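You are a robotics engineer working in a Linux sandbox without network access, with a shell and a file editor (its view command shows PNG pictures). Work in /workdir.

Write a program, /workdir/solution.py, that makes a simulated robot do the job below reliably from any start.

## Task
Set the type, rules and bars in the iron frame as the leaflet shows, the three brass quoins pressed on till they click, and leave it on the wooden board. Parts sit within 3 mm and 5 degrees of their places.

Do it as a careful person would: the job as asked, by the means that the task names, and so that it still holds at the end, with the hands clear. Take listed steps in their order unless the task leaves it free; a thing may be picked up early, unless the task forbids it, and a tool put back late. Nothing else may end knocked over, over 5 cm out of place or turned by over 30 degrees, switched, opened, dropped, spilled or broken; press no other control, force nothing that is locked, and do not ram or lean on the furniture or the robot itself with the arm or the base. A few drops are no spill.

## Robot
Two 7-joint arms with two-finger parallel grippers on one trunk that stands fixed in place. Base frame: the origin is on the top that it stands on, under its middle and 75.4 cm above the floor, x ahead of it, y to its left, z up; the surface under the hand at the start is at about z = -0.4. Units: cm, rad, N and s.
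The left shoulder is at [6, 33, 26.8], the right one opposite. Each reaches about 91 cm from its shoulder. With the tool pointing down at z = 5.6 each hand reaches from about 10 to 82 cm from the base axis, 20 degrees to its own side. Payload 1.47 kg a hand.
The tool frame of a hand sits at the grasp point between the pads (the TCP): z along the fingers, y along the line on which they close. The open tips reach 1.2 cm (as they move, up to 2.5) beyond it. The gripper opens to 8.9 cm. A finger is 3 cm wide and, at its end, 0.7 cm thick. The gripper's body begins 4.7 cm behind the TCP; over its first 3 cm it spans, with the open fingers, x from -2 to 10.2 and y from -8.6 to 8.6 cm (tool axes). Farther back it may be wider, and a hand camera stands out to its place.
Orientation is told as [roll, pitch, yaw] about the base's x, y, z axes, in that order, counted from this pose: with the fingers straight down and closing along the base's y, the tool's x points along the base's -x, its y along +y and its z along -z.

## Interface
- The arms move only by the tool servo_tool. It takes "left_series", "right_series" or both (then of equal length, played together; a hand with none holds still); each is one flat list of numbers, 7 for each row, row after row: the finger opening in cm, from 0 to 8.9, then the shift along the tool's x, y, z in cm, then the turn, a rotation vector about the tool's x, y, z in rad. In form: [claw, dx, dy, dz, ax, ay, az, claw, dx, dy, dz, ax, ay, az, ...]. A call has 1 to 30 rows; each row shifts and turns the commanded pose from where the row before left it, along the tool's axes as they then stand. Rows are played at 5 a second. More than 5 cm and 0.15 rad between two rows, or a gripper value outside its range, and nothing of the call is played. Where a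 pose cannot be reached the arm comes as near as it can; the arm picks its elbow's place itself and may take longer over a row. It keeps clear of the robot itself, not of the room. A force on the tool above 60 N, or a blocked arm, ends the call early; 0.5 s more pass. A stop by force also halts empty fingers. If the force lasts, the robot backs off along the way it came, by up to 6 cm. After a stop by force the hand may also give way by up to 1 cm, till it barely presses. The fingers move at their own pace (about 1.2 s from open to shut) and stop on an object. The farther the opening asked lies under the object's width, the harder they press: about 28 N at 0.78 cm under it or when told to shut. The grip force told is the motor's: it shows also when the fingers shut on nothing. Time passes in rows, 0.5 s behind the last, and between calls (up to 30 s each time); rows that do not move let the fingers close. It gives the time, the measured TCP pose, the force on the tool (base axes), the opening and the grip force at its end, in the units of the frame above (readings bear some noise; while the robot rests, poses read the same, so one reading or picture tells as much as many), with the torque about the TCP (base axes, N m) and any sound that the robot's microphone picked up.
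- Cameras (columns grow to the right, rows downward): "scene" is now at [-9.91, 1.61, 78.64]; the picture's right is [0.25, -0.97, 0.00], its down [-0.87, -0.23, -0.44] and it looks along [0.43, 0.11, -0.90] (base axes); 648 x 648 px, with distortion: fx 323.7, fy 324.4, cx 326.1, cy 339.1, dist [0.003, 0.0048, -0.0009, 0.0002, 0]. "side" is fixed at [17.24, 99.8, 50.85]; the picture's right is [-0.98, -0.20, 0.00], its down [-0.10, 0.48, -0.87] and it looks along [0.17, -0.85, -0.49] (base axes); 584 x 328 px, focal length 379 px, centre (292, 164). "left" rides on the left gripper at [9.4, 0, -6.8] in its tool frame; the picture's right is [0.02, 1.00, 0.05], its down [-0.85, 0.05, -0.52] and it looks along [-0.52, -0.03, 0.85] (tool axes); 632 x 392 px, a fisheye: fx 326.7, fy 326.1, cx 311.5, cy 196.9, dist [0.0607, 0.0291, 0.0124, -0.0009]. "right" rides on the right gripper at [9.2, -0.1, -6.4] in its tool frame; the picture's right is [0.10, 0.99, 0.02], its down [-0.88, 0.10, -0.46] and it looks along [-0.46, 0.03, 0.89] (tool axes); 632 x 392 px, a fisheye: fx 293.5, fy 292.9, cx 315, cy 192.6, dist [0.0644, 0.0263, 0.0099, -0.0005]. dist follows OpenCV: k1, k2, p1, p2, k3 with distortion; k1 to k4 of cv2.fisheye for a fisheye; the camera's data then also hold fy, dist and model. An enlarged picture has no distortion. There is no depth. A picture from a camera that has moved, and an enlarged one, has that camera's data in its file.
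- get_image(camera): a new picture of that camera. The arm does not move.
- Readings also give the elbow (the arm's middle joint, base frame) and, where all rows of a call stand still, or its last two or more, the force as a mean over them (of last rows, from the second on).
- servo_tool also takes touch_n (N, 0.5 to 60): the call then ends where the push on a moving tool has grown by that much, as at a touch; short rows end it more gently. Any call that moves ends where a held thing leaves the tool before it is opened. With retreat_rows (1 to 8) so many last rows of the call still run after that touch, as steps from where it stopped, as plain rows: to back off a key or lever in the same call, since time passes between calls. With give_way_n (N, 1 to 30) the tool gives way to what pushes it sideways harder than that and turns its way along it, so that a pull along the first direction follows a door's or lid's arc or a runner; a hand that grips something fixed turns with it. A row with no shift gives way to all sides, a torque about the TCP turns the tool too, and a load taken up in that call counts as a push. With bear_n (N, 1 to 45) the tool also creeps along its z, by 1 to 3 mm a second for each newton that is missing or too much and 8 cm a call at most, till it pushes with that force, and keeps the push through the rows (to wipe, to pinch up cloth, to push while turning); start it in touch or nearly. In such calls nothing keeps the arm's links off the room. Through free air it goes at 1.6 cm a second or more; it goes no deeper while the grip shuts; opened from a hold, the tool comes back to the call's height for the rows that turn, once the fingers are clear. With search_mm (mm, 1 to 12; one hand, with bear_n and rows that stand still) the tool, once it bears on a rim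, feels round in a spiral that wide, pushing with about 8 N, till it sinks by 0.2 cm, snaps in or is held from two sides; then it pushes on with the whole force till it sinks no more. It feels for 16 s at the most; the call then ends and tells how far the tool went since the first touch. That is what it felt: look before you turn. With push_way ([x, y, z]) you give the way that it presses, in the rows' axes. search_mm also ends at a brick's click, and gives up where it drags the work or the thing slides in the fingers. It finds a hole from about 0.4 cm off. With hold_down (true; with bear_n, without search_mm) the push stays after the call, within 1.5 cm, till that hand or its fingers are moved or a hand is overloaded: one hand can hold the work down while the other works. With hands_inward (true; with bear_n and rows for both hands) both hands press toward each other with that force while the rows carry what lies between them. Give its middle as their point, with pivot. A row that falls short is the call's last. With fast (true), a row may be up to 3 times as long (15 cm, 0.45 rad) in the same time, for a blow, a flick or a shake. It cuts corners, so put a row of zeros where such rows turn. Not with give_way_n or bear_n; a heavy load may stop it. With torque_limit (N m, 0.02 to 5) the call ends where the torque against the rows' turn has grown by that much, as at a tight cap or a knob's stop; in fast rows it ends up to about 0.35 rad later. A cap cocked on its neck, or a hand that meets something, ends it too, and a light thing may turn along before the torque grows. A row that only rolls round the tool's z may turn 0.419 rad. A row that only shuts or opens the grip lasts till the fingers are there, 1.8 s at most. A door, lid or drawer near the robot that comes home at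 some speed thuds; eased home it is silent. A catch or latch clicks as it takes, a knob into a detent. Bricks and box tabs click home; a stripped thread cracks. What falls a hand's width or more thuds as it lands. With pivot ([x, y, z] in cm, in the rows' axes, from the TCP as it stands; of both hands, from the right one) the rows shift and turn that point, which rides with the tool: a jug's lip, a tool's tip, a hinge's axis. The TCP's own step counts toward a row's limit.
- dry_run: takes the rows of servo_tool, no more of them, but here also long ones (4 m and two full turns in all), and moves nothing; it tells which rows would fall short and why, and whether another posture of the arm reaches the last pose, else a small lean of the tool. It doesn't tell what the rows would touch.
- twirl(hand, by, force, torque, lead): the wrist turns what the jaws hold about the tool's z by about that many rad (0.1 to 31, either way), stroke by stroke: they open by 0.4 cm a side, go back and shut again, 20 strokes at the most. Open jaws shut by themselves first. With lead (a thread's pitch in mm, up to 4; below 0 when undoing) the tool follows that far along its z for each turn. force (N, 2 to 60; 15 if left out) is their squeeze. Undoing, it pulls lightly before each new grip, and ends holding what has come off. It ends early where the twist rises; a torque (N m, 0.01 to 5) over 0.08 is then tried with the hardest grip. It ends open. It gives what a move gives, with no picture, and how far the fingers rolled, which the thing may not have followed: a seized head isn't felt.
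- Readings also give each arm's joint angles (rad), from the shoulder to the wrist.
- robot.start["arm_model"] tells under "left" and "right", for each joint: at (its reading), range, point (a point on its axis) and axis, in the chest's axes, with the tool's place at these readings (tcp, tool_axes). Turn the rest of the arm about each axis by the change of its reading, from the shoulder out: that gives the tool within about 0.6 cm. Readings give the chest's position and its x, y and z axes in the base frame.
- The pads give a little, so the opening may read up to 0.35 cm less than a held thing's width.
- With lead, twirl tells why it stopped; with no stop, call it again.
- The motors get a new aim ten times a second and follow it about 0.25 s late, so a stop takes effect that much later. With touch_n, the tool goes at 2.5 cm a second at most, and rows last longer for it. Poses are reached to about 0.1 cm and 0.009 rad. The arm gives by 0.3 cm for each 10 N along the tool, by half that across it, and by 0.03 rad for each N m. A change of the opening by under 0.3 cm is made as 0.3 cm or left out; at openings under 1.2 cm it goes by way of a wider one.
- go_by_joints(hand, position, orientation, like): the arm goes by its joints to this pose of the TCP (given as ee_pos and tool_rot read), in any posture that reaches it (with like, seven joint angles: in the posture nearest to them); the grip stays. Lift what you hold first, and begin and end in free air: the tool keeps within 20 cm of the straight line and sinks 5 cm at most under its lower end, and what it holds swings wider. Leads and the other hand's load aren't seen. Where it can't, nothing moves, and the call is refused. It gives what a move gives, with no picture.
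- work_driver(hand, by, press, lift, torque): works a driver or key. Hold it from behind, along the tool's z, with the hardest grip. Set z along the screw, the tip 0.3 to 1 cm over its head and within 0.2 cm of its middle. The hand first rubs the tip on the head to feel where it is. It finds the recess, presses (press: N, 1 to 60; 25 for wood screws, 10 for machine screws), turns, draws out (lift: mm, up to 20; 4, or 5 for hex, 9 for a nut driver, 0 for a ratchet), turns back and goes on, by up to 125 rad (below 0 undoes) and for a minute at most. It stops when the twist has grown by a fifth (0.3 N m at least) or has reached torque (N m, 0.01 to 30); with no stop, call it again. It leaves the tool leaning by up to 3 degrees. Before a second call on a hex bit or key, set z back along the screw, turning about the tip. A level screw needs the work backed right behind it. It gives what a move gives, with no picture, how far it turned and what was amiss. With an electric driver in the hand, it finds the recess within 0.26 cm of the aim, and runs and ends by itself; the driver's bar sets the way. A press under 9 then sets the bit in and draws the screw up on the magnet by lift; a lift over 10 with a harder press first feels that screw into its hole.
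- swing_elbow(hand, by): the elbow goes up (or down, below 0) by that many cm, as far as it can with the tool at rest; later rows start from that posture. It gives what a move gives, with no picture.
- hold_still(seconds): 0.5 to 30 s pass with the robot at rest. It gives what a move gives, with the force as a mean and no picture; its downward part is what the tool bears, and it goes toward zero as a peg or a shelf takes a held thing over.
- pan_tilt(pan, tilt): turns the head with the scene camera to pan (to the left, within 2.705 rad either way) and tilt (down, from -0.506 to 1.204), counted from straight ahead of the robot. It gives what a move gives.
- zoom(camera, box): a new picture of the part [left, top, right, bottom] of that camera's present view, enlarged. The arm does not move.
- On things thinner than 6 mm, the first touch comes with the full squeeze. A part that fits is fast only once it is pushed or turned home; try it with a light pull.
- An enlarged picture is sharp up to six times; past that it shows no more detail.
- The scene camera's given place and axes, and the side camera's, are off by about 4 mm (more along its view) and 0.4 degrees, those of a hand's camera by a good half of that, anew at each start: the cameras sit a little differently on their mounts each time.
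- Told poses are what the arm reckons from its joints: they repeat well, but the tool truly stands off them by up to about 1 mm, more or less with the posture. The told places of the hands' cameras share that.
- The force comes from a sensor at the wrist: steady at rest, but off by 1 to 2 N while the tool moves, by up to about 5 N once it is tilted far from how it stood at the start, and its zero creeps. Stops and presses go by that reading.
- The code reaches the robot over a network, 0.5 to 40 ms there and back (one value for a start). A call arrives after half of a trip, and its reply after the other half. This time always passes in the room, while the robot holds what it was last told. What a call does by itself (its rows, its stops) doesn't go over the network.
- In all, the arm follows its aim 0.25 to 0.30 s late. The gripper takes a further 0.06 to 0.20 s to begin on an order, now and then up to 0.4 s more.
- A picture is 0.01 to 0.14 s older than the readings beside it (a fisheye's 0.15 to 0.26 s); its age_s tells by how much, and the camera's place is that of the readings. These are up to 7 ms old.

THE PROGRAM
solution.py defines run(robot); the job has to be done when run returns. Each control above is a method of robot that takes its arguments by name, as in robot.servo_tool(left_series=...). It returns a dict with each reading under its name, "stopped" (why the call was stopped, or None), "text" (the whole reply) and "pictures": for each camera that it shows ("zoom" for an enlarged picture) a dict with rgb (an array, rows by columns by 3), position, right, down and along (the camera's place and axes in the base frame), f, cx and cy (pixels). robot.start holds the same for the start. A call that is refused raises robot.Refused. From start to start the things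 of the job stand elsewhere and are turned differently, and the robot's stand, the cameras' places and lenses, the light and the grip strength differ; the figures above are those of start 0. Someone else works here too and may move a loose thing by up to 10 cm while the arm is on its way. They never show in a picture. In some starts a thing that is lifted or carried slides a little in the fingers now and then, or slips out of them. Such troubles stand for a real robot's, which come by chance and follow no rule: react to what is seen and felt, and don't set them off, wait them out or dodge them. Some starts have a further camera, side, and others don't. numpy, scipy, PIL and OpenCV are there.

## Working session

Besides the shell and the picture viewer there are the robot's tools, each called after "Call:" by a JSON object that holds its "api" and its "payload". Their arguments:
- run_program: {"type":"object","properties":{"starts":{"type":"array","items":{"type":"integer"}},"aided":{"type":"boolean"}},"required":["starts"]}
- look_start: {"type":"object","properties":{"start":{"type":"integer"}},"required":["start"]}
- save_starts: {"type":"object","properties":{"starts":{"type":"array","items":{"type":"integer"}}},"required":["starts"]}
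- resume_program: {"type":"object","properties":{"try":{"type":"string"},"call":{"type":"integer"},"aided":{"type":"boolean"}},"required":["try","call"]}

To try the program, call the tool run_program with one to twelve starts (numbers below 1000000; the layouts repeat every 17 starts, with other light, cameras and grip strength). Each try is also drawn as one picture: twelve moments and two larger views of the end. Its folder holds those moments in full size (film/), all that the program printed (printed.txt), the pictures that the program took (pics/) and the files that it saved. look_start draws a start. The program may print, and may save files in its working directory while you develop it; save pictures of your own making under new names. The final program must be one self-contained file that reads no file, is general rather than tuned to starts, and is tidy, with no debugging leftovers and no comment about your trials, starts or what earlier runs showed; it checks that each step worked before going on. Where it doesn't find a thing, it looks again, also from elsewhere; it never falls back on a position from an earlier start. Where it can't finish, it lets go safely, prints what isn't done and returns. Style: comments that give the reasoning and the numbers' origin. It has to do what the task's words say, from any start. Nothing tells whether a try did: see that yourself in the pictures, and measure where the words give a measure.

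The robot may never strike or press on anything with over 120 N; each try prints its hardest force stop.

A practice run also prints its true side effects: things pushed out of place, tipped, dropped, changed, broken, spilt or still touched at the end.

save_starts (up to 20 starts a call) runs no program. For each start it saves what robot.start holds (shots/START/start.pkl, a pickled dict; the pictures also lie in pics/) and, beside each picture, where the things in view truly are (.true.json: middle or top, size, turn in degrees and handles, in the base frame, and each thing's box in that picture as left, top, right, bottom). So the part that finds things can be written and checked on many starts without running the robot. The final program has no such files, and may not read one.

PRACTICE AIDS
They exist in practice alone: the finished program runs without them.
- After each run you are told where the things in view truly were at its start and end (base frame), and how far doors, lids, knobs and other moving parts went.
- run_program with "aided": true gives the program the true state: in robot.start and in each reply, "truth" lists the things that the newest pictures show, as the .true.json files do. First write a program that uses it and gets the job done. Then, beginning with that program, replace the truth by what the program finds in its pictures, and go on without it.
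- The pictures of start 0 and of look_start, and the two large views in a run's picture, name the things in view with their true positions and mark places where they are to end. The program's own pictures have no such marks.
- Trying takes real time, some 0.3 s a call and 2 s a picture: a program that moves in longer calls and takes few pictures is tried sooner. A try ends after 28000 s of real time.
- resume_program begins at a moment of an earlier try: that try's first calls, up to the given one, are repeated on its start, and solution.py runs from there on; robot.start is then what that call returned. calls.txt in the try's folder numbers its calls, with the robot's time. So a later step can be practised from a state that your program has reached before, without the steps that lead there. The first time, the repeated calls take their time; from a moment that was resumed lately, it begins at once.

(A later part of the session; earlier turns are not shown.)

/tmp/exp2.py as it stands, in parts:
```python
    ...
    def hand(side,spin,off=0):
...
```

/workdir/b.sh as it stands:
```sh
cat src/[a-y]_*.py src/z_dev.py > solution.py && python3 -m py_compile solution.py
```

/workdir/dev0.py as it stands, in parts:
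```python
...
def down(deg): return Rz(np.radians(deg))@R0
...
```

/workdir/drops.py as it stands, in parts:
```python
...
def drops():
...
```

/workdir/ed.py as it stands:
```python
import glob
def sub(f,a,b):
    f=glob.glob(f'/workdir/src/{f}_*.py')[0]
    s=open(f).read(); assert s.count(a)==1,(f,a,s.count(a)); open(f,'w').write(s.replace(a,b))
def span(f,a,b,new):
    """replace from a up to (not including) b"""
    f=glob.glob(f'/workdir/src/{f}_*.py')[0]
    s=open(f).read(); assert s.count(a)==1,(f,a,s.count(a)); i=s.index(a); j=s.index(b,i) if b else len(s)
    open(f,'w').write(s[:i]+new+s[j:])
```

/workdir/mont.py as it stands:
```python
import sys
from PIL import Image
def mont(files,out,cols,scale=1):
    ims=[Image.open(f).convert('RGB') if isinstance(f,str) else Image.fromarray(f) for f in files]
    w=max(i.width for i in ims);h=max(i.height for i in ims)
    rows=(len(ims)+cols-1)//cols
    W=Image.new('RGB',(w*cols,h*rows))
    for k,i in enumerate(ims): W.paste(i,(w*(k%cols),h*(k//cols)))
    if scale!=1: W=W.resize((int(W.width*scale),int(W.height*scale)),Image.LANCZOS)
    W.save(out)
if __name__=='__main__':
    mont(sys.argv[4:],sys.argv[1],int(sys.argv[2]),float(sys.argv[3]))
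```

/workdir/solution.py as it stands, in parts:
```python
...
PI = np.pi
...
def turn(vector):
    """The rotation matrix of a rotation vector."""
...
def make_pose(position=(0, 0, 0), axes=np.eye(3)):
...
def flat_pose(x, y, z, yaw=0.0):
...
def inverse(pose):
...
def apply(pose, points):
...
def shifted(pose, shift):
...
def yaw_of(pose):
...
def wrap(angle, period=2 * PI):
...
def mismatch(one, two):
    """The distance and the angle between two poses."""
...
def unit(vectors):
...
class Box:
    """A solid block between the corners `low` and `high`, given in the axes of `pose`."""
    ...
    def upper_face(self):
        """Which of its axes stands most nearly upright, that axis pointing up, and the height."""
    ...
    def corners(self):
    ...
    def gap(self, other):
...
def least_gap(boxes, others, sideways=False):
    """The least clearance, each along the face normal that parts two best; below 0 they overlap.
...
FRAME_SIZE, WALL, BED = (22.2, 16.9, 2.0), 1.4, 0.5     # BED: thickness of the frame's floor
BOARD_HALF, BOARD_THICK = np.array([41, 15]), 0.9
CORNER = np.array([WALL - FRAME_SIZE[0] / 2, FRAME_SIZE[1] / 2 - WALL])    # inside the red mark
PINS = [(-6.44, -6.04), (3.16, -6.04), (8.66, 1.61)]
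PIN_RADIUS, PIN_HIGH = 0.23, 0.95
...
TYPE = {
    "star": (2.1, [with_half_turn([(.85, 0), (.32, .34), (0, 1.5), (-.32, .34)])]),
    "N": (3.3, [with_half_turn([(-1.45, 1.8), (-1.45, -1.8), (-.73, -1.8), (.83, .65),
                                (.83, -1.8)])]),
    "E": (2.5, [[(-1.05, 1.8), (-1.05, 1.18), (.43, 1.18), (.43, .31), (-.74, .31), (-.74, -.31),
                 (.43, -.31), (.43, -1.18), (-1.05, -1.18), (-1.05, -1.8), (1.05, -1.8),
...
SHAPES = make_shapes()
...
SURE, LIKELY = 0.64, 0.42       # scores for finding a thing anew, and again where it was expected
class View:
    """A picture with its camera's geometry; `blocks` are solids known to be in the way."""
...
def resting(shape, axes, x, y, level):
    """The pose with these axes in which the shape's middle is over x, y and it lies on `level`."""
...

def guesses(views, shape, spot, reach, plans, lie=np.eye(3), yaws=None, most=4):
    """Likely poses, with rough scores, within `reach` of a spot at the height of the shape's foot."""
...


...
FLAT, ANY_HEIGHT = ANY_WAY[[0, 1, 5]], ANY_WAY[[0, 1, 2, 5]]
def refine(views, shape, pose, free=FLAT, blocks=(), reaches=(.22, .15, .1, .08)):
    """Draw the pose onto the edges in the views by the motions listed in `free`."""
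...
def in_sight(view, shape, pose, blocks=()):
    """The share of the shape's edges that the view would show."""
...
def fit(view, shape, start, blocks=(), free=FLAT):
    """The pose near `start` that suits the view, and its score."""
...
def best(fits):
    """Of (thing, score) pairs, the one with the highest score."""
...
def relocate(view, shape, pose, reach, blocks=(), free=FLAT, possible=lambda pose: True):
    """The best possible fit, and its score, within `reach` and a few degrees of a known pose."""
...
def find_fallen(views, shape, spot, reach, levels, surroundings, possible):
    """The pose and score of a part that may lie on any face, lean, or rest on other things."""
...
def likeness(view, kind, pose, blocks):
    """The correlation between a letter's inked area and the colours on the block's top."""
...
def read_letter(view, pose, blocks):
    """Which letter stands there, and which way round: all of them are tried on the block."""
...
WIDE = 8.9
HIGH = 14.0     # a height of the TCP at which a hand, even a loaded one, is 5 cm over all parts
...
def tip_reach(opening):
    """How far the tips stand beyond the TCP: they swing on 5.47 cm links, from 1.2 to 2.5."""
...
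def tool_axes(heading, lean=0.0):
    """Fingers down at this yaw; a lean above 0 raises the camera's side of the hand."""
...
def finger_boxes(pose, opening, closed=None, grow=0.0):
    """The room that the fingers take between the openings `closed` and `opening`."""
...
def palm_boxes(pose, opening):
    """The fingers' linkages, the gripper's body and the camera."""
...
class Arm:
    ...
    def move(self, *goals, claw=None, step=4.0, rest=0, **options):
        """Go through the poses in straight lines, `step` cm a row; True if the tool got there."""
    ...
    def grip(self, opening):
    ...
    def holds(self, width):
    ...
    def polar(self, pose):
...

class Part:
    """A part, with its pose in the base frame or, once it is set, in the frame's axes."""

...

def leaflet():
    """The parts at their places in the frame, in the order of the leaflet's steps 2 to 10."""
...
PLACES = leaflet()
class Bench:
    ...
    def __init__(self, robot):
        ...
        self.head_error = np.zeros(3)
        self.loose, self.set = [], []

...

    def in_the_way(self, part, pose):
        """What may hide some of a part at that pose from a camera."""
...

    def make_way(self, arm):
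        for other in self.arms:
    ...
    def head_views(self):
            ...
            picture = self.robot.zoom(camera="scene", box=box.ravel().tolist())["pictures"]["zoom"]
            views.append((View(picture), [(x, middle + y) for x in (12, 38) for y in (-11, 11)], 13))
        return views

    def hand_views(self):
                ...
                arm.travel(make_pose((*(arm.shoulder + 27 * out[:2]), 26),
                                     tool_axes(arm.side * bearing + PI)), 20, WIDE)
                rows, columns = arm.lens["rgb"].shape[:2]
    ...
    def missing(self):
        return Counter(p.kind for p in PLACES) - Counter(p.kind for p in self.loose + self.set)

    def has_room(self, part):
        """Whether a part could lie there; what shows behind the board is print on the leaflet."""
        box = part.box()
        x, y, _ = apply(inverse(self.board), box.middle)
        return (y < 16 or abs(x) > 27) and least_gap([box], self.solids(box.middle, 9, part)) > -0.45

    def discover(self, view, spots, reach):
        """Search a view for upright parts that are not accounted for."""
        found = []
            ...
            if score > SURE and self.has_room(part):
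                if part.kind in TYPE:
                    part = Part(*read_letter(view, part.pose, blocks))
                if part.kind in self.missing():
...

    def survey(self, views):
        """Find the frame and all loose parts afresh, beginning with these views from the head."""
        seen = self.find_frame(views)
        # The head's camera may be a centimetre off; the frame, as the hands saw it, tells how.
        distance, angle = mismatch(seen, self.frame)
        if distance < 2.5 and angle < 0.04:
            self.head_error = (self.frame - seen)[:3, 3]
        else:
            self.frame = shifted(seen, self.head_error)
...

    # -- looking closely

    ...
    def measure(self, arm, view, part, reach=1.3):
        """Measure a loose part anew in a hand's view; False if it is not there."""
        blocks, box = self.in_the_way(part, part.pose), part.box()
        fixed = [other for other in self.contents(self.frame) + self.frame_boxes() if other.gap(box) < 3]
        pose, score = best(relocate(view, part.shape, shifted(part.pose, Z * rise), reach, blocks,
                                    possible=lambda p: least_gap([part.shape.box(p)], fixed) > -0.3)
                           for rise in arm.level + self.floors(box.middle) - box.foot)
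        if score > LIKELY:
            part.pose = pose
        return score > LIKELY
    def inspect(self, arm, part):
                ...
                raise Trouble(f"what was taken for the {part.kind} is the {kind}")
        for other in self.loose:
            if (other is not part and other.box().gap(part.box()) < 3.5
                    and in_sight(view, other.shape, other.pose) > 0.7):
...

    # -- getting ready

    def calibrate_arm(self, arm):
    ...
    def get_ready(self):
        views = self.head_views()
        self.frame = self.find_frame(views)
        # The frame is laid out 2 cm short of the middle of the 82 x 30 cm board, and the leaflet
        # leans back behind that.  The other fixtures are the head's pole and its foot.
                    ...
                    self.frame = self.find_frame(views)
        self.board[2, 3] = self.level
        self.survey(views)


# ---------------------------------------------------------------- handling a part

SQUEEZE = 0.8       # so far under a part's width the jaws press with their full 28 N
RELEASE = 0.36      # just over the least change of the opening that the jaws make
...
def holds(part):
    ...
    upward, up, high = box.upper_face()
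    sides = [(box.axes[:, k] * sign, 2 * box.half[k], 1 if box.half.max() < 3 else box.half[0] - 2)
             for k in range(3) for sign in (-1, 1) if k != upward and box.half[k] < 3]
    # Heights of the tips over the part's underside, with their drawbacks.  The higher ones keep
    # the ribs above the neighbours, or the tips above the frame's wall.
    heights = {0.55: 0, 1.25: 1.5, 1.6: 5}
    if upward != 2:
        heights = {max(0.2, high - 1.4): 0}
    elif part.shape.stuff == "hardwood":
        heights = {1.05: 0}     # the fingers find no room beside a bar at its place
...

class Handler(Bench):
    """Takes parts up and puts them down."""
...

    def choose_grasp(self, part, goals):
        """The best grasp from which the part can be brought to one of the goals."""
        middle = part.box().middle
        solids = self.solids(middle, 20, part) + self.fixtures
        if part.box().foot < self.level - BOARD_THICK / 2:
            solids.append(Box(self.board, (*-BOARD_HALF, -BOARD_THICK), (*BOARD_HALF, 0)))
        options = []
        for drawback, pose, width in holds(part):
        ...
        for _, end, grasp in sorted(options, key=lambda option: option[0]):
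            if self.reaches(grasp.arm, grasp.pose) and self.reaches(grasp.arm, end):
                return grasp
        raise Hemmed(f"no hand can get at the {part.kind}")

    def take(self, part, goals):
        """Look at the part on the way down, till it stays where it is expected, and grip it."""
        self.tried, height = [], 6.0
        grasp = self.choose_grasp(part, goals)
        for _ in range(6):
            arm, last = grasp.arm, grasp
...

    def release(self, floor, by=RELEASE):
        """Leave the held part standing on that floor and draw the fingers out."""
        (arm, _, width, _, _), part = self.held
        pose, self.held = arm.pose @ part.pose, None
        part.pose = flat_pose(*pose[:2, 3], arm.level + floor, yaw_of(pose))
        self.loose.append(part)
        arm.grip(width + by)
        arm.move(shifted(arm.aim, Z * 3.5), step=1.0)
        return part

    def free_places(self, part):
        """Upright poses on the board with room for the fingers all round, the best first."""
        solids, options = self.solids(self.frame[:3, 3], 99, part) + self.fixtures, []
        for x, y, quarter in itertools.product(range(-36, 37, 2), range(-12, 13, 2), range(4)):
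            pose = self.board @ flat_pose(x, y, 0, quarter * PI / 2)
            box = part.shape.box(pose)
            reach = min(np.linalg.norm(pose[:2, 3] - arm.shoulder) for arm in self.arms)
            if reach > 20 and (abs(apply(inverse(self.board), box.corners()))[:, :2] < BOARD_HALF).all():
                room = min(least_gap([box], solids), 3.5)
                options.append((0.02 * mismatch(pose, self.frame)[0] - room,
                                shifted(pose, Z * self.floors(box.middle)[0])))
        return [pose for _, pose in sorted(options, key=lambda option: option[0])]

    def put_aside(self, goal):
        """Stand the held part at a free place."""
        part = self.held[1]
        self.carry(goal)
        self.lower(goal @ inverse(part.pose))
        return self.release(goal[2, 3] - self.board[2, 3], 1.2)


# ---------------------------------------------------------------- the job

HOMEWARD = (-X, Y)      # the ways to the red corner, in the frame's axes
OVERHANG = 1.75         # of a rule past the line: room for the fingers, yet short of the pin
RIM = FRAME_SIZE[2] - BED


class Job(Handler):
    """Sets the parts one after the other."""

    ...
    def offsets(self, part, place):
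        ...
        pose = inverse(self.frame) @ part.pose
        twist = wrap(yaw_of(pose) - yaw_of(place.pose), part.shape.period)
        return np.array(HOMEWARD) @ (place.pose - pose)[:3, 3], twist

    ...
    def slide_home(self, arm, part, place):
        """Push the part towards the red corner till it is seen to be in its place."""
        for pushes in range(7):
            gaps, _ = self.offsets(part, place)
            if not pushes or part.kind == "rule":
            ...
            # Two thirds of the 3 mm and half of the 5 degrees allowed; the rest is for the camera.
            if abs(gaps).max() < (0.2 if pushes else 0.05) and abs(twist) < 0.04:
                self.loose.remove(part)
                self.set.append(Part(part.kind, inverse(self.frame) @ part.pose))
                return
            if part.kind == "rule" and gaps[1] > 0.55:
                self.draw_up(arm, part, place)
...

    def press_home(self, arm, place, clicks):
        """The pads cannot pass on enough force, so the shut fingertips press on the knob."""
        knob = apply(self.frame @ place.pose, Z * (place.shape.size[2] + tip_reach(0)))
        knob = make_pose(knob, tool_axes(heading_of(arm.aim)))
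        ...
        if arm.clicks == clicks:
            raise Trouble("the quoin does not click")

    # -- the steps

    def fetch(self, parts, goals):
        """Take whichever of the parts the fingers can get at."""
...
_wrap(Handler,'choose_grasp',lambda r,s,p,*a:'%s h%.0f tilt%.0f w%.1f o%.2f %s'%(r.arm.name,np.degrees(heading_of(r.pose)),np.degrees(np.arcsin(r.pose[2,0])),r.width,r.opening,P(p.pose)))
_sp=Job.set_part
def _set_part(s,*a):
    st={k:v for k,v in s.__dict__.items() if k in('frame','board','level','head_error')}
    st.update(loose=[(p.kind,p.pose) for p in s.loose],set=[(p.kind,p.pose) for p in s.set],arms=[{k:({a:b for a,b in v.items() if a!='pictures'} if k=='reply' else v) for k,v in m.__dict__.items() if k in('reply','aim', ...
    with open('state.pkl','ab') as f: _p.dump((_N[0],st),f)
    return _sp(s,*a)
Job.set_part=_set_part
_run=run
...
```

```bash
cd /workdir && cat > /tmp/e3.py <<'E'
import sys; sys.path.insert(0,'/workdir')
from ed import *
sub('c','def guesses(','''def levelled(shape, pose, level):
    """The nearest pose in which the shape lies flat on `level`."""
    box = shape.box(pose)
    axis = np.cross(box.upper_face()[1], Z)
    tipping = turn(unit(axis) * np.arcsin(np.linalg.norm(axis)))
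    return resting(shape, tipping @ pose[:3, :3], *box.middle[:2], level)


def guesses(''')
span('e','class Part:','def leaflet():','''class Lost(Exception):
    """A thing has been looked for everywhere, in vain."""


class Part:
    """A part.  Its pose is in the base frame or, while it is held or set, the tool's or frame's."""

    def __init__(self, kind, pose):
        self.kind, self.shape, self.pose = kind, SHAPES[kind], pose

    def box(self, grow=0.0):
        return self.shape.box(self.pose, grow)

    def face_up(self):
        return self.pose[2, 2] > abs(self.pose[2, :2]).max()


''')
span('e','        self.loose, self.set = [], []','    def in_the_way(','''        self.loose, self.set = [], {}       # the latter by their places
        self.subject = None     # the part that was last worked on, where it was last known

    # -- solids

    def walls(self):
        x, y, top = np.array(FRAME_SIZE) * (0.5, 0.5, 1)
        return [Box(self.frame, (s * x, s * y, 0), (s * a, s * b, top))
                for a, b in ((-x, y - WALL), (x - WALL, -y)) for s in (-1, 1)]

    def pins(self):
        return [Box(self.frame, (a - PIN_RADIUS, b - PIN_RADIUS, 0),
                    (a + PIN_RADIUS, b + PIN_RADIUS, BED + PIN_HIGH)) for a, b in PINS]

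    def ground(self):
        """The frame's floor, the board and the table."""
        return [Box(self.frame, (*CORNER, 0), (*-CORNER, BED)),
                Box(self.board, (*-BOARD_HALF, -BOARD_THICK), (*BOARD_HALF, 0)),
                Box(self.board, (-99, -99, -9), (99, 99, -BOARD_THICK))]

    def contents(self, frame, grow=0.0):
        return [part.shape.box(frame @ part.pose, grow) for part in self.set.values()]

    def solids(self, near, within, but=None, grow=0.0):
        """The pieces of the frame and the parts, except `but`, that lie around a point."""
        parts = [*self.loose, *self.set.values()]
        boxes = [part.box(grow) for part in self.loose] + self.contents(self.frame, grow)
        boxes = [box for box, part in zip(boxes, parts) if part is not but]
        return [box for box in boxes + self.walls() + self.pins() if box.distance(near) < within]

''')
sub('e','''    def make_way(self, arm):''','''    def lies_flat(self, part):
        box = part.box()
        return (box.upper_face()[1][2] > 0.9999
                and abs(self.level + self.floors(box.middle) - box.foot).min() < 0.3)

    def make_way(self, arm):''')
sub('e','''            views.append((View(picture), [(x, middle + y) for x in (12, 38) for y in (-11, 11)], 13))
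''','''            view = View(picture)
            view.eye += self.head_error
            views.append((view, [(x, middle + y) for x in (12, 38) for y in (-11, 11)], 13))
''')
sub('e','tool_axes(arm.side * bearing + PI)), 20, WIDE)','tool_axes(arm.side * bearing + PI)), 20)')
sub('e','''        return Counter(p.kind for p in PLACES) - Counter(p.kind for p in self.loose + self.set)
''','''        return Counter(p.kind for p in PLACES) - Counter(p.kind for p in [*self.loose, *self.set])
''')
span('e','    def has_room(self, part):','    def discover(','''    def has_room(self, part):
        """Whether a part could stand there; what shows behind the board is print on the leaflet."""
        box = part.box()
        x, y, _ = apply(inverse(self.board), box.middle)
        taken = [other.box() for other in self.loose] + [SHAPES["frame"].box(self.frame)]
        return (y < 16 or abs(x) > 27) and least_gap([box], taken) > -0.45

''')
span('e','    def survey(self, views):','    # -- looking closely','''    def survey(self, views):
        """Find the missing parts that stand round the frame, first in these views from the head."""
        for view, spots, reach in itertools.chain(views, self.hand_views()):
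            self.discover(view, spots, reach)
            if not self.missing():
                break

''')
span('e','        blocks, box = self.in_the_way(part, part.pose), part.box()','        if score > LIKELY:\n            part.pose = pose','''        blocks, box = self.in_the_way(part, part.pose), part.box()
        fixed = [other for other in self.contents(self.frame) + self.walls() if other.gap(box) < 3]
        rises = arm.level + self.floors(box.middle) - box.foot if self.lies_flat(part) else [0]
        pose, score = best(relocate(view, part.shape, shifted(part.pose, Z * rise), reach, blocks,
                                    possible=lambda p: least_gap([part.shape.box(p)], fixed) > -0.3)
                           for rise in rises)
''')
span('e','''        if part.kind in TYPE:
            kind, part.pose = read_letter''','''        for other in self.loose:
            if (other is not part and other.box().gap(part.box()) < 3.5''','''        if part.kind in TYPE and part.face_up() and self.lies_flat(part):
            blocks = self.in_the_way(part, part.pose)
            kind, part.pose = read_letter(view, part.pose, blocks)
            if kind != part.kind:
                if likeness(view, kind, part.pose, blocks) > 0.7:
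                    # Its namesake must then be misread too, and is to be looked for again.
                    self.loose = [p for p in self.loose if p.kind != kind] + [Part(kind, part.pose)]
                raise Trouble(f"what was taken for the {part.kind} looks like the {kind}")
''')
sub('e','''    # -- getting ready
''','''    def look_for(self, kind, spot):
        """Search round a spot for a part, however it lies; gives it, the views, and a score."""
        shape, (arm, views) = SHAPES[kind], self.look_around(spot)
        for other in self.loose:
            view = max(views, key=lambda view: in_sight(view, other.shape, other.pose))
            if other.box().distance(spot) < 10 and in_sight(view, other.shape, other.pose) > 0.7:
                self.measure(arm, view, other)
        walls, others = self.walls(), [part.box() for part in self.loose] + self.contents(self.frame)

        def possible(pose):
            # What it fell on may have been knocked a centimetre aside.
            box = shape.box(pose)
            core = Box(make_pose(box.middle), [-0.2] * 3, [0.2] * 3)
            return (box.foot > arm.level + self.floors(box.middle).min() - 0.7
                    and least_gap([box], walls) > -0.3 and least_gap([box], others) > -1.1
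                    and least_gap([core], others + self.fixtures) > 0)

        pose, score = find_fallen(views, kind, spot, 12, arm.level + np.arange(-0.55, 3, 0.55),
                                  self.solids(spot, 25, grow=-0.12), possible)
        for level in arm.level + self.floors(shape.box(pose).middle):
            distance, angle = mismatch(levelled(shape, pose, level), pose)
            if distance < 0.35 and angle < 0.13:
                pose = levelled(shape, pose, level)
        return (Part(kind, pose), views), score

    def likely_spots(self, kind, last):
        """Where a part was last, then where it is seen standing, then all over the board."""
        yield last
        known = len(self.loose)
        self.survey(self.head_views())
        for part in self.loose[known:]:
            if part.kind == kind:
                self.loose.remove(part)
                yield part.pose[:3, 3]
        spots = apply(self.board, list(itertools.product(range(-40, 41, 20), (-26, -8, 9), [0])))
        yield from sorted(spots[spots[:, 0] > 0], key=lambda spot: np.linalg.norm(spot - last))

    def search(self, kind, last):
        """Find a part again.  The longer nothing better turns up, the less sure a find need be."""
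        finds = []
        for spot in self.likely_spots(kind, last):
            finds.append(self.look_for(kind, spot))
            (part, views), score = best(finds)
            if score > max(0.5, SURE + 0.04 * (2 - len(finds))):
                self.loose.append(part)
                self.subject = part
                return self.check_set(views, part.box())
        raise Lost(f"the {kind} is nowhere to be seen")

    def check_set(self, views, fallen):
        """Set parts near a fallen one count as loose again if it has knocked them out of place."""
        for place, part in list(self.set.items()):
            was = self.frame @ part.pose
            blocks = self.in_the_way(part, was)
            clear = [view for view in views if in_sight(view, part.shape, was, blocks) > 0.5]
            if clear and part.shape.box(was).gap(fallen) < 4 and part.kind != "quoin":
                pose, score = best(relocate(view, part.shape, was, 2, blocks) for view in clear)
                stays = max(fit(view, part.shape, was, blocks)[1] for view in clear)
                if score < LIKELY or (score > stays + 0.1 and mismatch(pose, was)[0] > 0.4):
                    del self.set[place]
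                    self.loose.append(Part(part.kind, pose))

    # -- getting ready
''')
sub('e','''        self.board[2, 3] = self.level
        self.survey(views)
''','''        self.board[2, 3] = self.level
        # The head's camera may be a centimetre off; the frame, as the hands saw it, tells how.
        self.head_error = np.clip((self.frame - seen)[:3, 3], -2, 2)
        for view, _, _ in views:
            view.eye += self.head_error
        self.survey(views)
''')
sub('e','''        views = self.head_views()
        self.frame = self.find_frame(views)
        # The frame is''','''        views = self.head_views()
        self.frame = seen = self.find_frame(views)
        # The frame is''')
sub('e','''                    self.frame = self.find_frame(views)
''','''                    self.frame = seen = self.find_frame(views)
''')

# ---- handler
sub('f','''    sides = [(box.axes[:, k] * sign, 2 * box.half[k], 1 if box.half.max() < 3 else box.half[0] - 2)
             for k in range(3) for sign in (-1, 1) if k != upward and box.half[k] < 3]
''','''    play = box.half[0] - 2 if box.half[0] > 3 else 1.0 if part.face_up() else 1.5
    sides = [(box.axes[:, k] * sign, 2 * box.half[k], play)
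             for k in range(3) for sign in (-1, 1) if k != upward and box.half[k] < 3]
''')
sub('f','''    if upward != 2:
        heights = {max(0.2, high - 1.4): 0}
''','''    if not part.face_up():
        heights = {max(0.2, high - 0.7): 3, max(0.2, high - 1.3): 0} if part.shape.period else {0.5: 0}
''')
sub('f','''class Handler(Bench):''','''def receptions(part, width):
    """Ways for the other hand to take over a held part, a quarter turn nearer to its top.

    Gives what speaks against each, and the grasp, with its pose in the part's axes.
    """
    def outline(pose, closed):
        return finger_boxes(pose, closed + 1.2, closed) + palm_boxes(pose, closed + 1.2)

    giver = outline(np.eye(4), width)
    by_its_foot = part.pose[2, 2] > 0.7
    for lie in [turn(way * PI / 2) for way in (Y, -Y)] if by_its_foot else [np.eye(3)]:
        goal = make_pose(axes=lie)
        for drawback, pose, across in holds(Part(part.kind, goal)):
            grasp = Grasp(None, inverse(goal) @ pose, across, across + 1.2, goal)
            taker = part.pose @ grasp.pose
            room = least_gap(outline(taker, across), giver) if abs(taker[2, 2]) < 0.5 else 0
            if room > 0.3:
                yield drawback + 5 * max(0, 0.9 - room), grasp


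class Handler(Bench):''')
sub('f','''    def choose_grasp(self, part, goals):
        """The best grasp from which the part can be brought to one of the goals."""
        middle = part.box().middle
        solids = self.solids(middle, 20, part) + self.fixtures
        if part.box().foot < self.level - BOARD_THICK / 2:
            solids.append(Box(self.board, (*-BOARD_HALF, -BOARD_THICK), (*BOARD_HALF, 0)))
''','''    def choose_grasp(self, part, goals, to_pass):
        """The best grasp to bring the part to one of the goals, or `to_pass` it to the other hand."""
        box = part.box()
        solids = self.solids(box.middle, 20, part) + self.fixtures
        solids += [floor for floor in self.ground()
                   if floor.top > box.foot + 0.3 or not self.lies_flat(part)]
''')
sub('f','''            if self.reaches(grasp.arm, grasp.pose) and self.reaches(grasp.arm, end):
                return grasp
''','''            held = Part(part.kind, inverse(grasp.pose) @ part.pose)
            if ((not to_pass or any(receptions(held, grasp.width)))
                    and self.reaches(grasp.arm, grasp.pose) and self.reaches(grasp.arm, end)):
                return grasp
''')
sub('f','''    def take(self, part, goals):
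        """Look at the part on the way down, till it stays where it is expected, and grip it."""
        self.tried, height = [], 6.0
        grasp = self.choose_grasp(part, goals)
''','''    def take(self, part, goals, to_pass=False):
        """Look at the part on the way down, till it stays where it is expected, and grip it."""
        self.subject, self.tried, height = part, [], 6.0
        grasp = self.choose_grasp(part, goals, to_pass)
''')
sub('f','''            grasp = self.choose_grasp(part, goals)
''','''            grasp = self.choose_grasp(part, goals, to_pass)
''')
span('f','    def release(self, floor, by=RELEASE):',None,'''    def release(self, floor, by=RELEASE):
        """Leave the held part on that floor and draw the fingers out."""
        (arm, _, width, _, _), part = self.held
        part.pose = levelled(part.shape, arm.pose @ part.pose, arm.level + floor)
        self.subject, self.held = part, None
        self.loose.append(part)
        arm.grip(width + by)
        arm.move(shifted(arm.aim, Z * 3.5), step=1.0)
        return part

    # -- putting things right

    def put_aside(self):
        """Lay the held part at a free place on the board, on the face turned away from the hand."""
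        (arm, _, width, _, goal), part = self.held
        solids, options = self.solids(self.frame[:3, 3], 99) + self.fixtures, []
        solids.append(SHAPES["frame"].box(self.frame))
        for x, y, eighth in itertools.product(range(-36, 37, 2), range(-11, 12, 2), range(8)):
            pose = resting(part.shape, turn(Z * eighth * PI / 4) @ goal[:3, :3],
                           *apply(self.board, (x, y, 0)))
            box, tool = part.shape.box(pose), pose @ inverse(part.pose)
            if ((abs(apply(inverse(self.board), box.corners()))[:, :2] < BOARD_HALF - 2).all()
                    and min(other.polar(tool)[1] for other in self.arms) > 20):
                options.append((0.3 * arm.effort(tool) - min(least_gap([box], solids), 3.5), tool))
        for _, tool in sorted(options, key=lambda option: option[0])[:200]:
            if least_gap(palm_boxes(tool, width + 1.2), solids) > 0.5 and self.reaches(arm, tool):
                self.carry(tool @ part.pose)
                if self.lower(tool) < 0.8:
                    return self.release(0, 1.2)
                break
        raise Trouble(f"the {part.kind} cannot be laid aside")

    def hand_over(self):
        """Pass the held part to the other hand; the two meet at a right angle, both slanting down."""
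        (giver, _, width, _, _), part = self.held
        taker = next(arm for arm in self.arms if arm is not giver)
        _, grasp = min(receptions(part, width), key=lambda option: option[0], default=(0, None))
        if not grasp:
            return
        theirs = (part.pose @ grasp.pose)[:3, 2]
        axes = Rotation.align_vectors([-Z, -giver.side * Y], [unit(Z + theirs), unit(Z - theirs)])[0]
        # Midway between the arms, as far from the leaflet as from the head's pole.
        spot = max((np.array([x, y, self.level + 11]) for x in range(20, 36) for y in (0, -5, 5)),
                   key=lambda spot: min(box.distance(spot) for box in self.fixtures))
        meeting, back = make_pose(spot, axes.as_matrix()), make_pose(-10 * Z)
        if not (giver.travel(meeting @ back, HIGH, step=2.5)
                and taker.travel(meeting @ part.pose @ grasp.pose @ back, HIGH, grasp.opening)
                and giver.move(meeting, step=1.5, rest=2)):
            raise Trouble(f"the hands did not meet with the {part.kind}")
        self.check_hold(giver.look(), giver.pose, part)
        pose = giver.pose @ part.pose @ grasp.pose
        taker.move(pose @ make_pose(-6 * Z), pose, step=0.5, touch_n=TOUCH)
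        if mismatch(taker.pose, pose)[0] < 0.4:
            taker.grip(grasp.width - SQUEEZE)
        if taker.holds(grasp.width):
            self.held = grasp._replace(arm=taker), Part(part.kind, inverse(grasp.pose))
            giver.grip(width + 1.2)
        else:
            taker.grip(grasp.opening)
        for arm in sorted(self.arms, key=lambda arm: arm is self.held[0].arm):
            arm.move(arm.aim @ back, step=1.2)

    def move_aside(self, part, turning=False):
        """Move a part to a free place; `turning` it, if it can be, a quarter turn towards face up."""
        goals = [levelled(part.shape, part.pose, part.box().foot)]
        try:
            self.take(part, goals, turning)
        except Hemmed:
            if not turning:
                raise
            return self.move_aside(part)
        if turning:
            self.hand_over()
            self.make_way(self.held[0].arm)
        return self.put_aside()

    def drag_clear(self, part):
        """Draw a part away from what hems it in, with the shut fingertips on its top."""
        box = part.box()
        arm, solids = self.nearest_arm(box.middle), self.solids(box.middle, 16, part) + self.fixtures

        def merit(shift):
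            rooms = [least_gap([part.shape.box(shifted(part.pose, shift * share))], solids, True)
                     for share in np.linspace(0, 1, 7)]
            return min(rooms[-1], 2) + 9 * (min(rooms) - rooms[0]) + 0.01 * shift[0]

        shift = max((turn(Z * (yaw_of(self.frame) + k * PI / 8)) @ X * far
                     for k in range(16) for far in (1, 2, 3)), key=merit)
        spot = np.r_[box.middle[:2], box.top + tip_reach(0)] + 0.3 * unit(shift)
        top = min((make_pose(spot, tool_axes(yaw_of(self.frame) + k * PI / 4)) for k in range(8)),
                  key=lambda pose: arm.effort(pose) - 9 * min(0.3, least_gap(
                      finger_boxes(pose, 0) + palm_boxes(pose, 0), solids)))
        if not arm.travel(shifted(top, Z * 2), top[2, 3] + 4, 0):
            raise Trouble(f"no hand reaches the {part.kind}")
        arm.grip(0)
        if not arm.move(shifted(top, Z * (box.middle[2] - box.top)), step=0.15, touch_n=TOUCH):
            arm.move(shifted(arm.aim, shift - 0.05 * Z), step=0.3, touch_n=2 * TOUCH)
        arm.rise(5)
        self.loose.remove(part)
        self.search(part.kind, box.middle)

    def make_room(self, part):
        for other in sorted(self.loose, key=lambda other: other.box().gap(part.box())):
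            if other is not part and other.box().gap(part.box()) < 2.5:
                try:
                    return self.move_aside(other)
                except Hemmed:
                    continue
        self.subject = part
        return self.drag_clear(part)

    def lift_clear(self):
        """Lift the hands off the work and open the empty ones; note where a part has left them."""
        for arm in self.arms:
            holding = self.held and self.held[0].arm is arm
            arm.grip(arm.claw if holding else arm.opening + RELEASE)
            if holding and not arm.holds(self.held[0].width):
                self.subject, self.held, holding = self.held[1], None, False
                self.subject.pose = arm.pose @ self.subject.pose
            arm.rise(max(0, self.level + 10 - arm.aim[2, 3]))
            if not holding:
                arm.grip(WIDE)

    def recover(self):
        """After a step has gone wrong, see anew where the frame and the part concerned are."""
        for arm in self.arms:
            arm.mishaps.append(arm.aim)
        self.lift_clear()
        seen = self.find_frame(self.head_views())
        seen[2, 3] = self.frame[2, 3]
        distance, angle = mismatch(seen, self.frame)
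        if distance > 1 or angle > 0.05:    # more than the head's camera errs
            self.frame = seen
        if self.held and self.held[0].arm.holds(self.held[0].width):
            return self.put_aside()
        self.lift_clear()
        self.loose = [part for part in self.loose if part is not self.subject]
        if self.subject and self.subject.kind in self.missing():
            self.search(self.subject.kind, self.subject.box().middle)

    def let_go(self):
        """Put down what is still held, at a free place or else right below, and stand off."""
        self.lift_clear()
        try:
            if self.held:
                self.put_aside()
        except Trouble:
            arm = self.held[0].arm
            arm.move(shifted(arm.aim, Z * (self.level - arm.aim[2, 3])), step=0.3, touch_n=TOUCH)
            self.release(0, 1.2)
        for arm in self.arms:
            arm.park()

''')

# ---- job
sub('g','''            if abs(gaps).max() < (0.2 if pushes else 0.05) and abs(twist) < 0.04:
                self.loose.remove(part)
                self.set.append(Part(part.kind, inverse(self.frame) @ part.pose))
                return
''','''            # What has been pushed against its neighbours again and again may use all of it.
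            slack = 0.2 if pushes < 5 else 0.32
            if abs(gaps).max() < slack and abs(twist) < slack / 5 and (pushes or part.shape.ink):
                self.loose.remove(part)
                self.set[place] = Part(part.kind, inverse(self.frame) @ part.pose)
                return
''')
sub('g','''        for pushes in range(7):
''','''        self.subject = part
        for pushes in range(7):
''')
sub('g','''    def press_home(self, arm, place, clicks):
        """The pads cannot pass on enough force, so the shut fingertips press on the knob."""
''','''    def press_home(self, arm, part, place, clicks):
        """The pads cannot pass on enough force, so the shut fingertips press on the knob."""
        self.subject = part
''')
sub('g','''            raise Trouble("the quoin does not click")
''','''            raise Trouble("the quoin does not click")
        self.loose.remove(part)
        self.set[place] = place
''')
span('g','    def fetch(self, parts, goals):',None,'''    def fetch(self, parts, place):
        """Take whichever of the parts the fingers can get at."""
        goals = [self.frame @ place.pose @ flat_pose(0, 0, 0, yaw)
                 for yaw in np.arange(0, 6, place.shape.period or PI / 3)]
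        for part in parts[:-1]:
            try:
                return self.take(part, goals)
            except Hemmed:
                continue
        return self.take(parts[-1], goals)

    def nearly_home(self, part, place):
        gaps, twist = self.offsets(part, place)
        near = abs(gaps).max() < 0.4 if part.kind == "quoin" else abs(gaps - 1).max() < 1.5
        return near and abs(twist) < 0.3 and part.face_up() and self.lies_flat(part)

    def advance(self, place, anew):
        """Do the next thing towards filling the place; `anew` takes up even a part that is near it."""
        parts = sorted((part for part in self.loose if part.kind == place.kind),
                       key=lambda part: mismatch(part.pose, self.frame)[0])
        if not parts:
            return self.search(place.kind, self.frame[:3, 3])
        inside = Box(self.frame, (*CORNER, 0), (*-CORNER, 9))
        strays = [part for part in self.loose if part.box().gap(inside) < 0]
        part = min(parts, key=lambda part: (not self.nearly_home(part, place), part not in strays))
        for other in strays:
            if other is not part:
                return self.move_aside(other)
        if not part.face_up():
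            return self.move_aside(part, turning=True)
        if self.nearly_home(part, place) and not anew:
            arm = self.nearest_arm(part.pose[:3, 3])
            clicks = arm.clicks
        else:
            grasp = self.fetch(strays or [part for part in parts if part.face_up()], place)
            arm, clicks = grasp.arm, grasp.arm.clicks
            put = {"wood": self.set_down, "hardwood": self.lay_bar, "brass": self.put_on_pin}
            part = put[place.shape.stuff](inverse(self.frame) @ grasp.goal)
        if place.kind == "quoin":
            return self.press_home(arm, part, place, clicks)
        return self.slide_home(arm, part, place)

    def open_places(self):
        return [place for place in PLACES if place not in self.set]

    def work(self):
        """Fill the places in order, giving up on one after a dozen moves."""
        moves, troubles, upset = Counter(), Counter(), False
        while self.open_places() and max(moves.values(), default=0) < 12:
            place = self.open_places()[0]
            log("=====", place.kind, moves[place])
            try:
                if upset:
                    self.recover()
                    upset = False
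                    continue
                if not moves[place]:
                    for arm in self.arms:
                        arm.mishaps = []
                try:
                    self.advance(place, anew=troubles[place] % 3 == 2)
                except Hemmed:
                    self.make_room(self.subject)
            except Trouble as trouble:
                print(trouble)
                troubles[place] += 1
                upset = True
            moves[place] += place not in self.set


def run(robot):
    job = Job(robot)
    try:
        job.get_ready()
        job.work()
    except (Trouble, Lost, robot.Refused) as reason:
        print(reason)
    job.let_go()
    if job.open_places():
        print("Not set:", ", ".join(place.kind for place in job.open_places()))
    else:
        print("The forme is set and all three quoins have clicked.")

''')
sub('g','''        twist = wrap(yaw_of(pose) - yaw_of(place.pose), part.shape.period)
''','''        twist = part.shape.period and wrap(yaw_of(pose) - yaw_of(place.pose), part.shape.period)
''')
sub('z','_sp=Job.set_part','_sp=Job.advance')
sub('z','def _set_part(s,*a):','def _set_part(s,*a,**k):')
sub('z','for p in s.set],arms','for p in s.set.values()],arms')
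sub('z','''    return _sp(s,*a)
Job.set_part=_set_part''','''    return _sp(s,*a,**k)
Job.advance=_set_part
_wrap(Bench,'look_for',lambda r,s,*a:'%s %s %.2f'%(a[0],P(r[0][0].pose),r[1]))
for _n in ('hand_over','put_aside','drag_clear','make_room','move_aside','check_set'):
    def _mk(f,n):
        def g(*a,**k): log('  >>',n,[x.kind for x in a if isinstance(x,Part)]); return f(*a,**k)
        return g
    setattr(Job,_n,_mk(getattr(Job,_n),_n))
_lg=Job.let_go
def _let_go(s):
    _lg(s)
    if s.frame is not None and s.arms[1].level is not None:
        arm,views=s.look_around(s.frame[:3,3]); o=[]
        s.frame=refine(views,SHAPES['frame'],shifted(s.frame,Z*(arm.level-s.frame[2,3])),FLAT,s.contents(s.frame,.1),(.2,.15,.1))
        for place,part in s.set.items():
            if not part.shape.ink:
                w=s.frame@place.pose; p=refine(views,part.shape,s.frame@part.pose,ANY_HEIGHT,s.in_the_way(part,w)); o.append((inverse(s.frame)@p-place.pose)[:3,3].round(2).tolist())
        log('FINAL',len(s.set),o); _b.print('set',len(s.set)); arm.park()
Job.let_go=_let_go''')
E
python3 /tmp/e3.py && sh b.sh; python3 -m pyflakes solution.py 2>/dev/null | head; cat /tmp/a.txt; echo; cat /tmp/b.txt
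```

```text
0 rule 0.86 t92 /90 d0.03  40s | 1 quoin 0.45 t108 foot-0.62  23s | 2 quoin 0.63 t89 foot0.43  22s | 3 short bar 0.74 t1 foot0.01  25s | 4 rule 0.73 t91 /0 d8.06  37s | 
24 E 0.72 t89 /90 d0.07 e1 38s | 25 rule 0.80 t88 /90 d0.02  39s | 26 quoin 0.64 t91 foot-0.03  22s | 27 quoin 0.67 t89 foot0.49  22s | 28 short bar 0.73 t87 foot-0.07  26s | 
```

```bash
cd /workdir && cat > /tmp/e4.py <<'E'
import sys; sys.path.insert(0,'/workdir')
from ed import *
span('f','        # Midway between the arms,','        if not (giver.travel(meeting','''        axes, back = axes.as_matrix(), make_pose(-10 * Z)

        def room(meeting):
            boxes = palm_boxes(meeting, WIDE) + palm_boxes(meeting @ part.pose @ grasp.pose, WIDE)
            return min(5, least_gap([*boxes, part.shape.box(meeting @ part.pose)], self.fixtures))

        spots = itertools.product((30, 27, 24, 21), (0, -5, 5), [self.level + 10])
        meeting = max((make_pose(spot - axes @ part.box().middle, axes) for spot in spots), key=room)
''')
sub('e','''        pose, score = find_fallen(views, kind, spot, 12, arm.level + np.arange(-0.55, 3, 0.55),
                                  self.solids(spot, 25, grow=-0.12), possible)
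''','''        levels = arm.level + np.r_[-BOARD_THICK, np.linspace(0, BED + TYPE_HIGH, 6)]
        pose, score = find_fallen(views, kind, spot, 12, levels, self.solids(spot, 25, grow=-0.12),
                                  possible)
''')
E
python3 /tmp/e4.py; cat > stress.py <<'E'

# ======== forced slips (development only)
_rng=np.random.default_rng(); _carry=Handler.carry; _play=Arm.play; _arm=[None]; _count=[0]
def carry(s,goal):
    if _rng.random()<PDROP[s.held[1].kind if s.held[1].kind not in TYPE else 'type'] and _count[0]<NDROP: _arm[0]=s.held[0]
    try: return _carry(s,goal)
    finally: _arm[0]=None
def play(s,rows,**k):
    g=_arm[0]
    if g is None or g.arm is not s or len(rows)<6: return _play(s,rows,**k)
    _arm[0]=None; _count[0]+=1; n=int(_rng.integers(2,len(rows)-1)); rows=[list(r) for r in rows[:n+2]]
    for r in rows[n:]: r[0]=g.width+1
    log('PRINT FORCED DROP'); _play(s,rows+[[g.width+1]+[0]*6]*3); _play(s,[[s.claw]+[0]*6]*2); s.reply['stopped']='slip'
    return False
Handler.carry=carry; Arm.play=play
E
sleep 420; cat /tmp/a.txt; echo; cat /tmp/b.txt
```

```text
0 rule 0.86 t92 /90 d0.03  40s | 1 quoin 0.45 t108 foot-0.62  23s | 2 quoin 0.63 t89 foot0.43  22s | 3 short bar 0.74 t1 foot0.01  25s | 4 rule 0.73 t91 /0 d8.06  37s | 5 long bar 0.81 t7 foot0.53  31s | 6 N 0.95 t1 /0 d0.03 e1 43s | 7 U 1.05 t1 /0 d0.14 e0 43s | 8 S 0.89 t42 /41 d0.01 e0 38s | 9 P 0.76 t88 /33 d8.41 e134 36s | 10 D 0.89 t180 /180 d0.08 e180 39s | 11 O 0.76 t88 /13 d8.54 e113 38s | 12 rule 0.64 t0 /0 d0.03  38s | 13 quoin 0.75 t2 foot-0.11  20s | 14 quoin 0.75 t1 foot0.46  22s | 15 short bar 0.73 t1 foot2.34  23s | 16 long bar 0.86 t6 foot0.53  29s | 17 P 0.44 t62 /23 d13.90 e134 38s | 18 star 1.13 t0 /0 d0.05 e0 34s | 
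24 E 0.72 t89 /90 d0.07 e1 38s | 25 rule 0.80 t88 /90 d0.02  39s | 26 quoin 0.64 t91 foot-0.03  22s | 27 quoin 0.67 t89 foot0.49  22s | 28 short bar 0.73 t87 foot-0.07  26s | 29 long bar 0.61 t83 foot-0.35  32s | 30 S 0.98 t34 /36 d0.06 e1 37s | 31 I 0.89 t88 /90 d0.05 e0 32s | 32 P 0.91 t177 /180 d0.02 e0 35s | 33 D 1.03 t30 /30 d0.05 e1 37s | 34 U 0.96 t90 /90 d0.07 e1 38s | 35 T 1.05 t0 /0 d0.06 e0 36s | 36 E 0.90 t29 /29 d0.10 e1 35s | 37 rule 0.87 t97 /90 d0.14  36s | 38 quoin 0.79 t1 foot-0.06  22s | 39 quoin 0.73 t3 foot0.43  21s | 40 long bar 0.88 t9 foot0.10  29s | 41 D 0.98 t0 /0 d0.13 e0 39s | 42 N 0.88 t178 /180 d0.07 e0 36s | 
```

```bash
cd /workdir && sleep 200; cat /tmp/a.txt | tr '|' '\n' | tail -7 | tr '\n' '|'; cat /tmp/b.txt | tr '|' '\n' | tail -6| tr '\n' '|'; ls v/out*; cat > t13.py <<'E'
from drops import *
D=drops(); GT={}; old={}
for f in glob.glob('v/gt?.pkl'): GT.update(pickle.load(open(f,'rb')))
for f in glob.glob('v/out*.pkl'): old.update(pickle.load(open(f,'rb')))
ims=[]
for i in eval(sys.argv[1]):
    kind,spot,st,views,T=D[i]; j=restore(st); sh=SHAPES[kind]
    for k in range(i):
        o=(GT[k],1) if k in GT else old.get(k)
        if (D[k][2]['board']==st['board']).all() and o and o[1]>.45: j.loose.append(Part(D[k][0],o[0]))
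    b=sh.box(GT[i]); core=Box(make_pose(b.middle),[-.2]*3,[.2]*3)
    print(i,round(least_gap([b],j.walls()),2),[(p.kind,round(b.gap(p.box()),2),round(core.gap(p.box()),2)) for p in j.loose if b.gap(p.box())<0])
    lies=[turn(w*a) for w in [X,-X,Y,-Y] for a in (.55,PI/2)]+[np.eye(3)]
    for n,lie in enumerate(lies):
        G=sorted([g for l in j.level+np.array([0,.5,1.1,1.7,2.2,2.8]) for g in guesses(views,sh,(*spot[:2],l),12,{},lie,most=25)],key=lambda g:-g[1])
        r=[(k,round(float(g[1]),2),np.round(mismatch(g[0],GT[i]),1).tolist()) for k,g in enumerate(G) if np.linalg.norm(sh.box(g[0]).middle-b.middle)<1.3][:2]
        print('  ',n,round(float(G[0][1]),2),r)
    ims.append(draw(views[1],[(p.kind,p.pose) for p in j.loose]+[(kind,old[i][0])]))
mont(ims,'v/a.png',2)
E
rm -f v/out25.pkl; OMP_NUM_THREADS=1 python3 t13.py 9,11,17
```

```text
 18 star 1.13 t0 /0 d0.05 e0 34s | 19 S 0.90 t90 /90 d0.05 e1 35s | 20 I 0.79 t92 /90 d0.06 e1 31s | 21 D 0.80 t89 /90 d0.04 e178 38s | 22 T 1.07 t1 /0 d0.06 e0 40s | 23 U 1.02 t42 /42 d0.08 e0 42s |  43 star 0.98 t88 /90 d0.06 e2 30s | 44 P 1.02 t2 /0 d0.11 e0 35s | 45 U 0.96 t0 /0 d0.10 e0 37s | 46 I 0.93 t1 /0 d0.04 e0 34s | 47 E 0.95 t0 /0 d0.10 e1 36s | v/out0.pkl
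v/out24.pkl
v/out25.pkl
9 -0.11 []
   0 0.72 [(0, 0.72, [0.2, 0.2]), (1, 0.48, [0.8, 0.2])]
   1 0.57 []
   2 0.39 [(0, 0.39, [1.3, 3.1]), (1, 0.37, [1.0, 2.4])]
   3 0.52 []
   4 0.5 [(0, 0.5, [1.4, 0.7]), (1, 0.47, [0.6, 1.5])]
   5 0.55 []
   6 0.46 [(0, 0.46, [1.1, 1.7]), (2, 0.34, [2.1, 0.9])]
   7 0.63 []
   8 0.46 [(0, 0.46, [1.3, 0.6]), (1, 0.38, [1.2, 0.6])]
11 -0.13 [('P', np.float64(-1.75), np.float64(0.31))]
   0 0.57 [(0, 0.57, [0.9, 3.1]), (1, 0.46, [1.0, 3.1])]
   1 0.54 [(1, 0.52, [1.0, 2.1]), (39, 0.45, [1.6, 2.2])]
   2 0.57 [(0, 0.57, [0.9, 0.4]), (1, 0.46, [1.0, 0.4])]
   3 0.56 [(0, 0.56, [1.0, 1.9]), (60, 0.43, [1.1, 2.0])]
   4 0.62 [(0, 0.62, [0.8, 3.1]), (1, 0.47, [1.0, 3.0])]
   5 0.64 []
   6 0.62 [(0, 0.62, [0.8, 0.4]), (1, 0.47, [1.0, 0.4])]
   7 0.64 []
   8 0.67 [(0, 0.67, [0.6, 3.1]), (1, 0.54, [0.5, 3.1])]
17 -0.02 [('rule', np.float64(-0.95), np.float64(1.56))]
   0 0.63 [(0, 0.63, [0.4, 0.2]), (1, 0.53, [0.7, 0.2])]
   1 0.49 []
   2 0.41 [(2, 0.36, [2.0, 1.0]), (3, 0.34, [1.3, 1.9])]
   3 0.47 []
   4 0.54 [(0, 0.54, [1.2, 0.6]), (1, 0.47, [1.2, 1.6])]
   5 0.56 [(84, 0.4, [1.6, 1.5])]
   6 0.45 [(0, 0.45, [1.4, 1.7]), (1, 0.37, [1.9, 0.8])]
   7 0.6 [(104, 0.41, [1.6, 2.9])]
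   8 0.52 [(0, 0.52, [0.9, 0.4]), (1, 0.47, [1.0, 0.4])]
```

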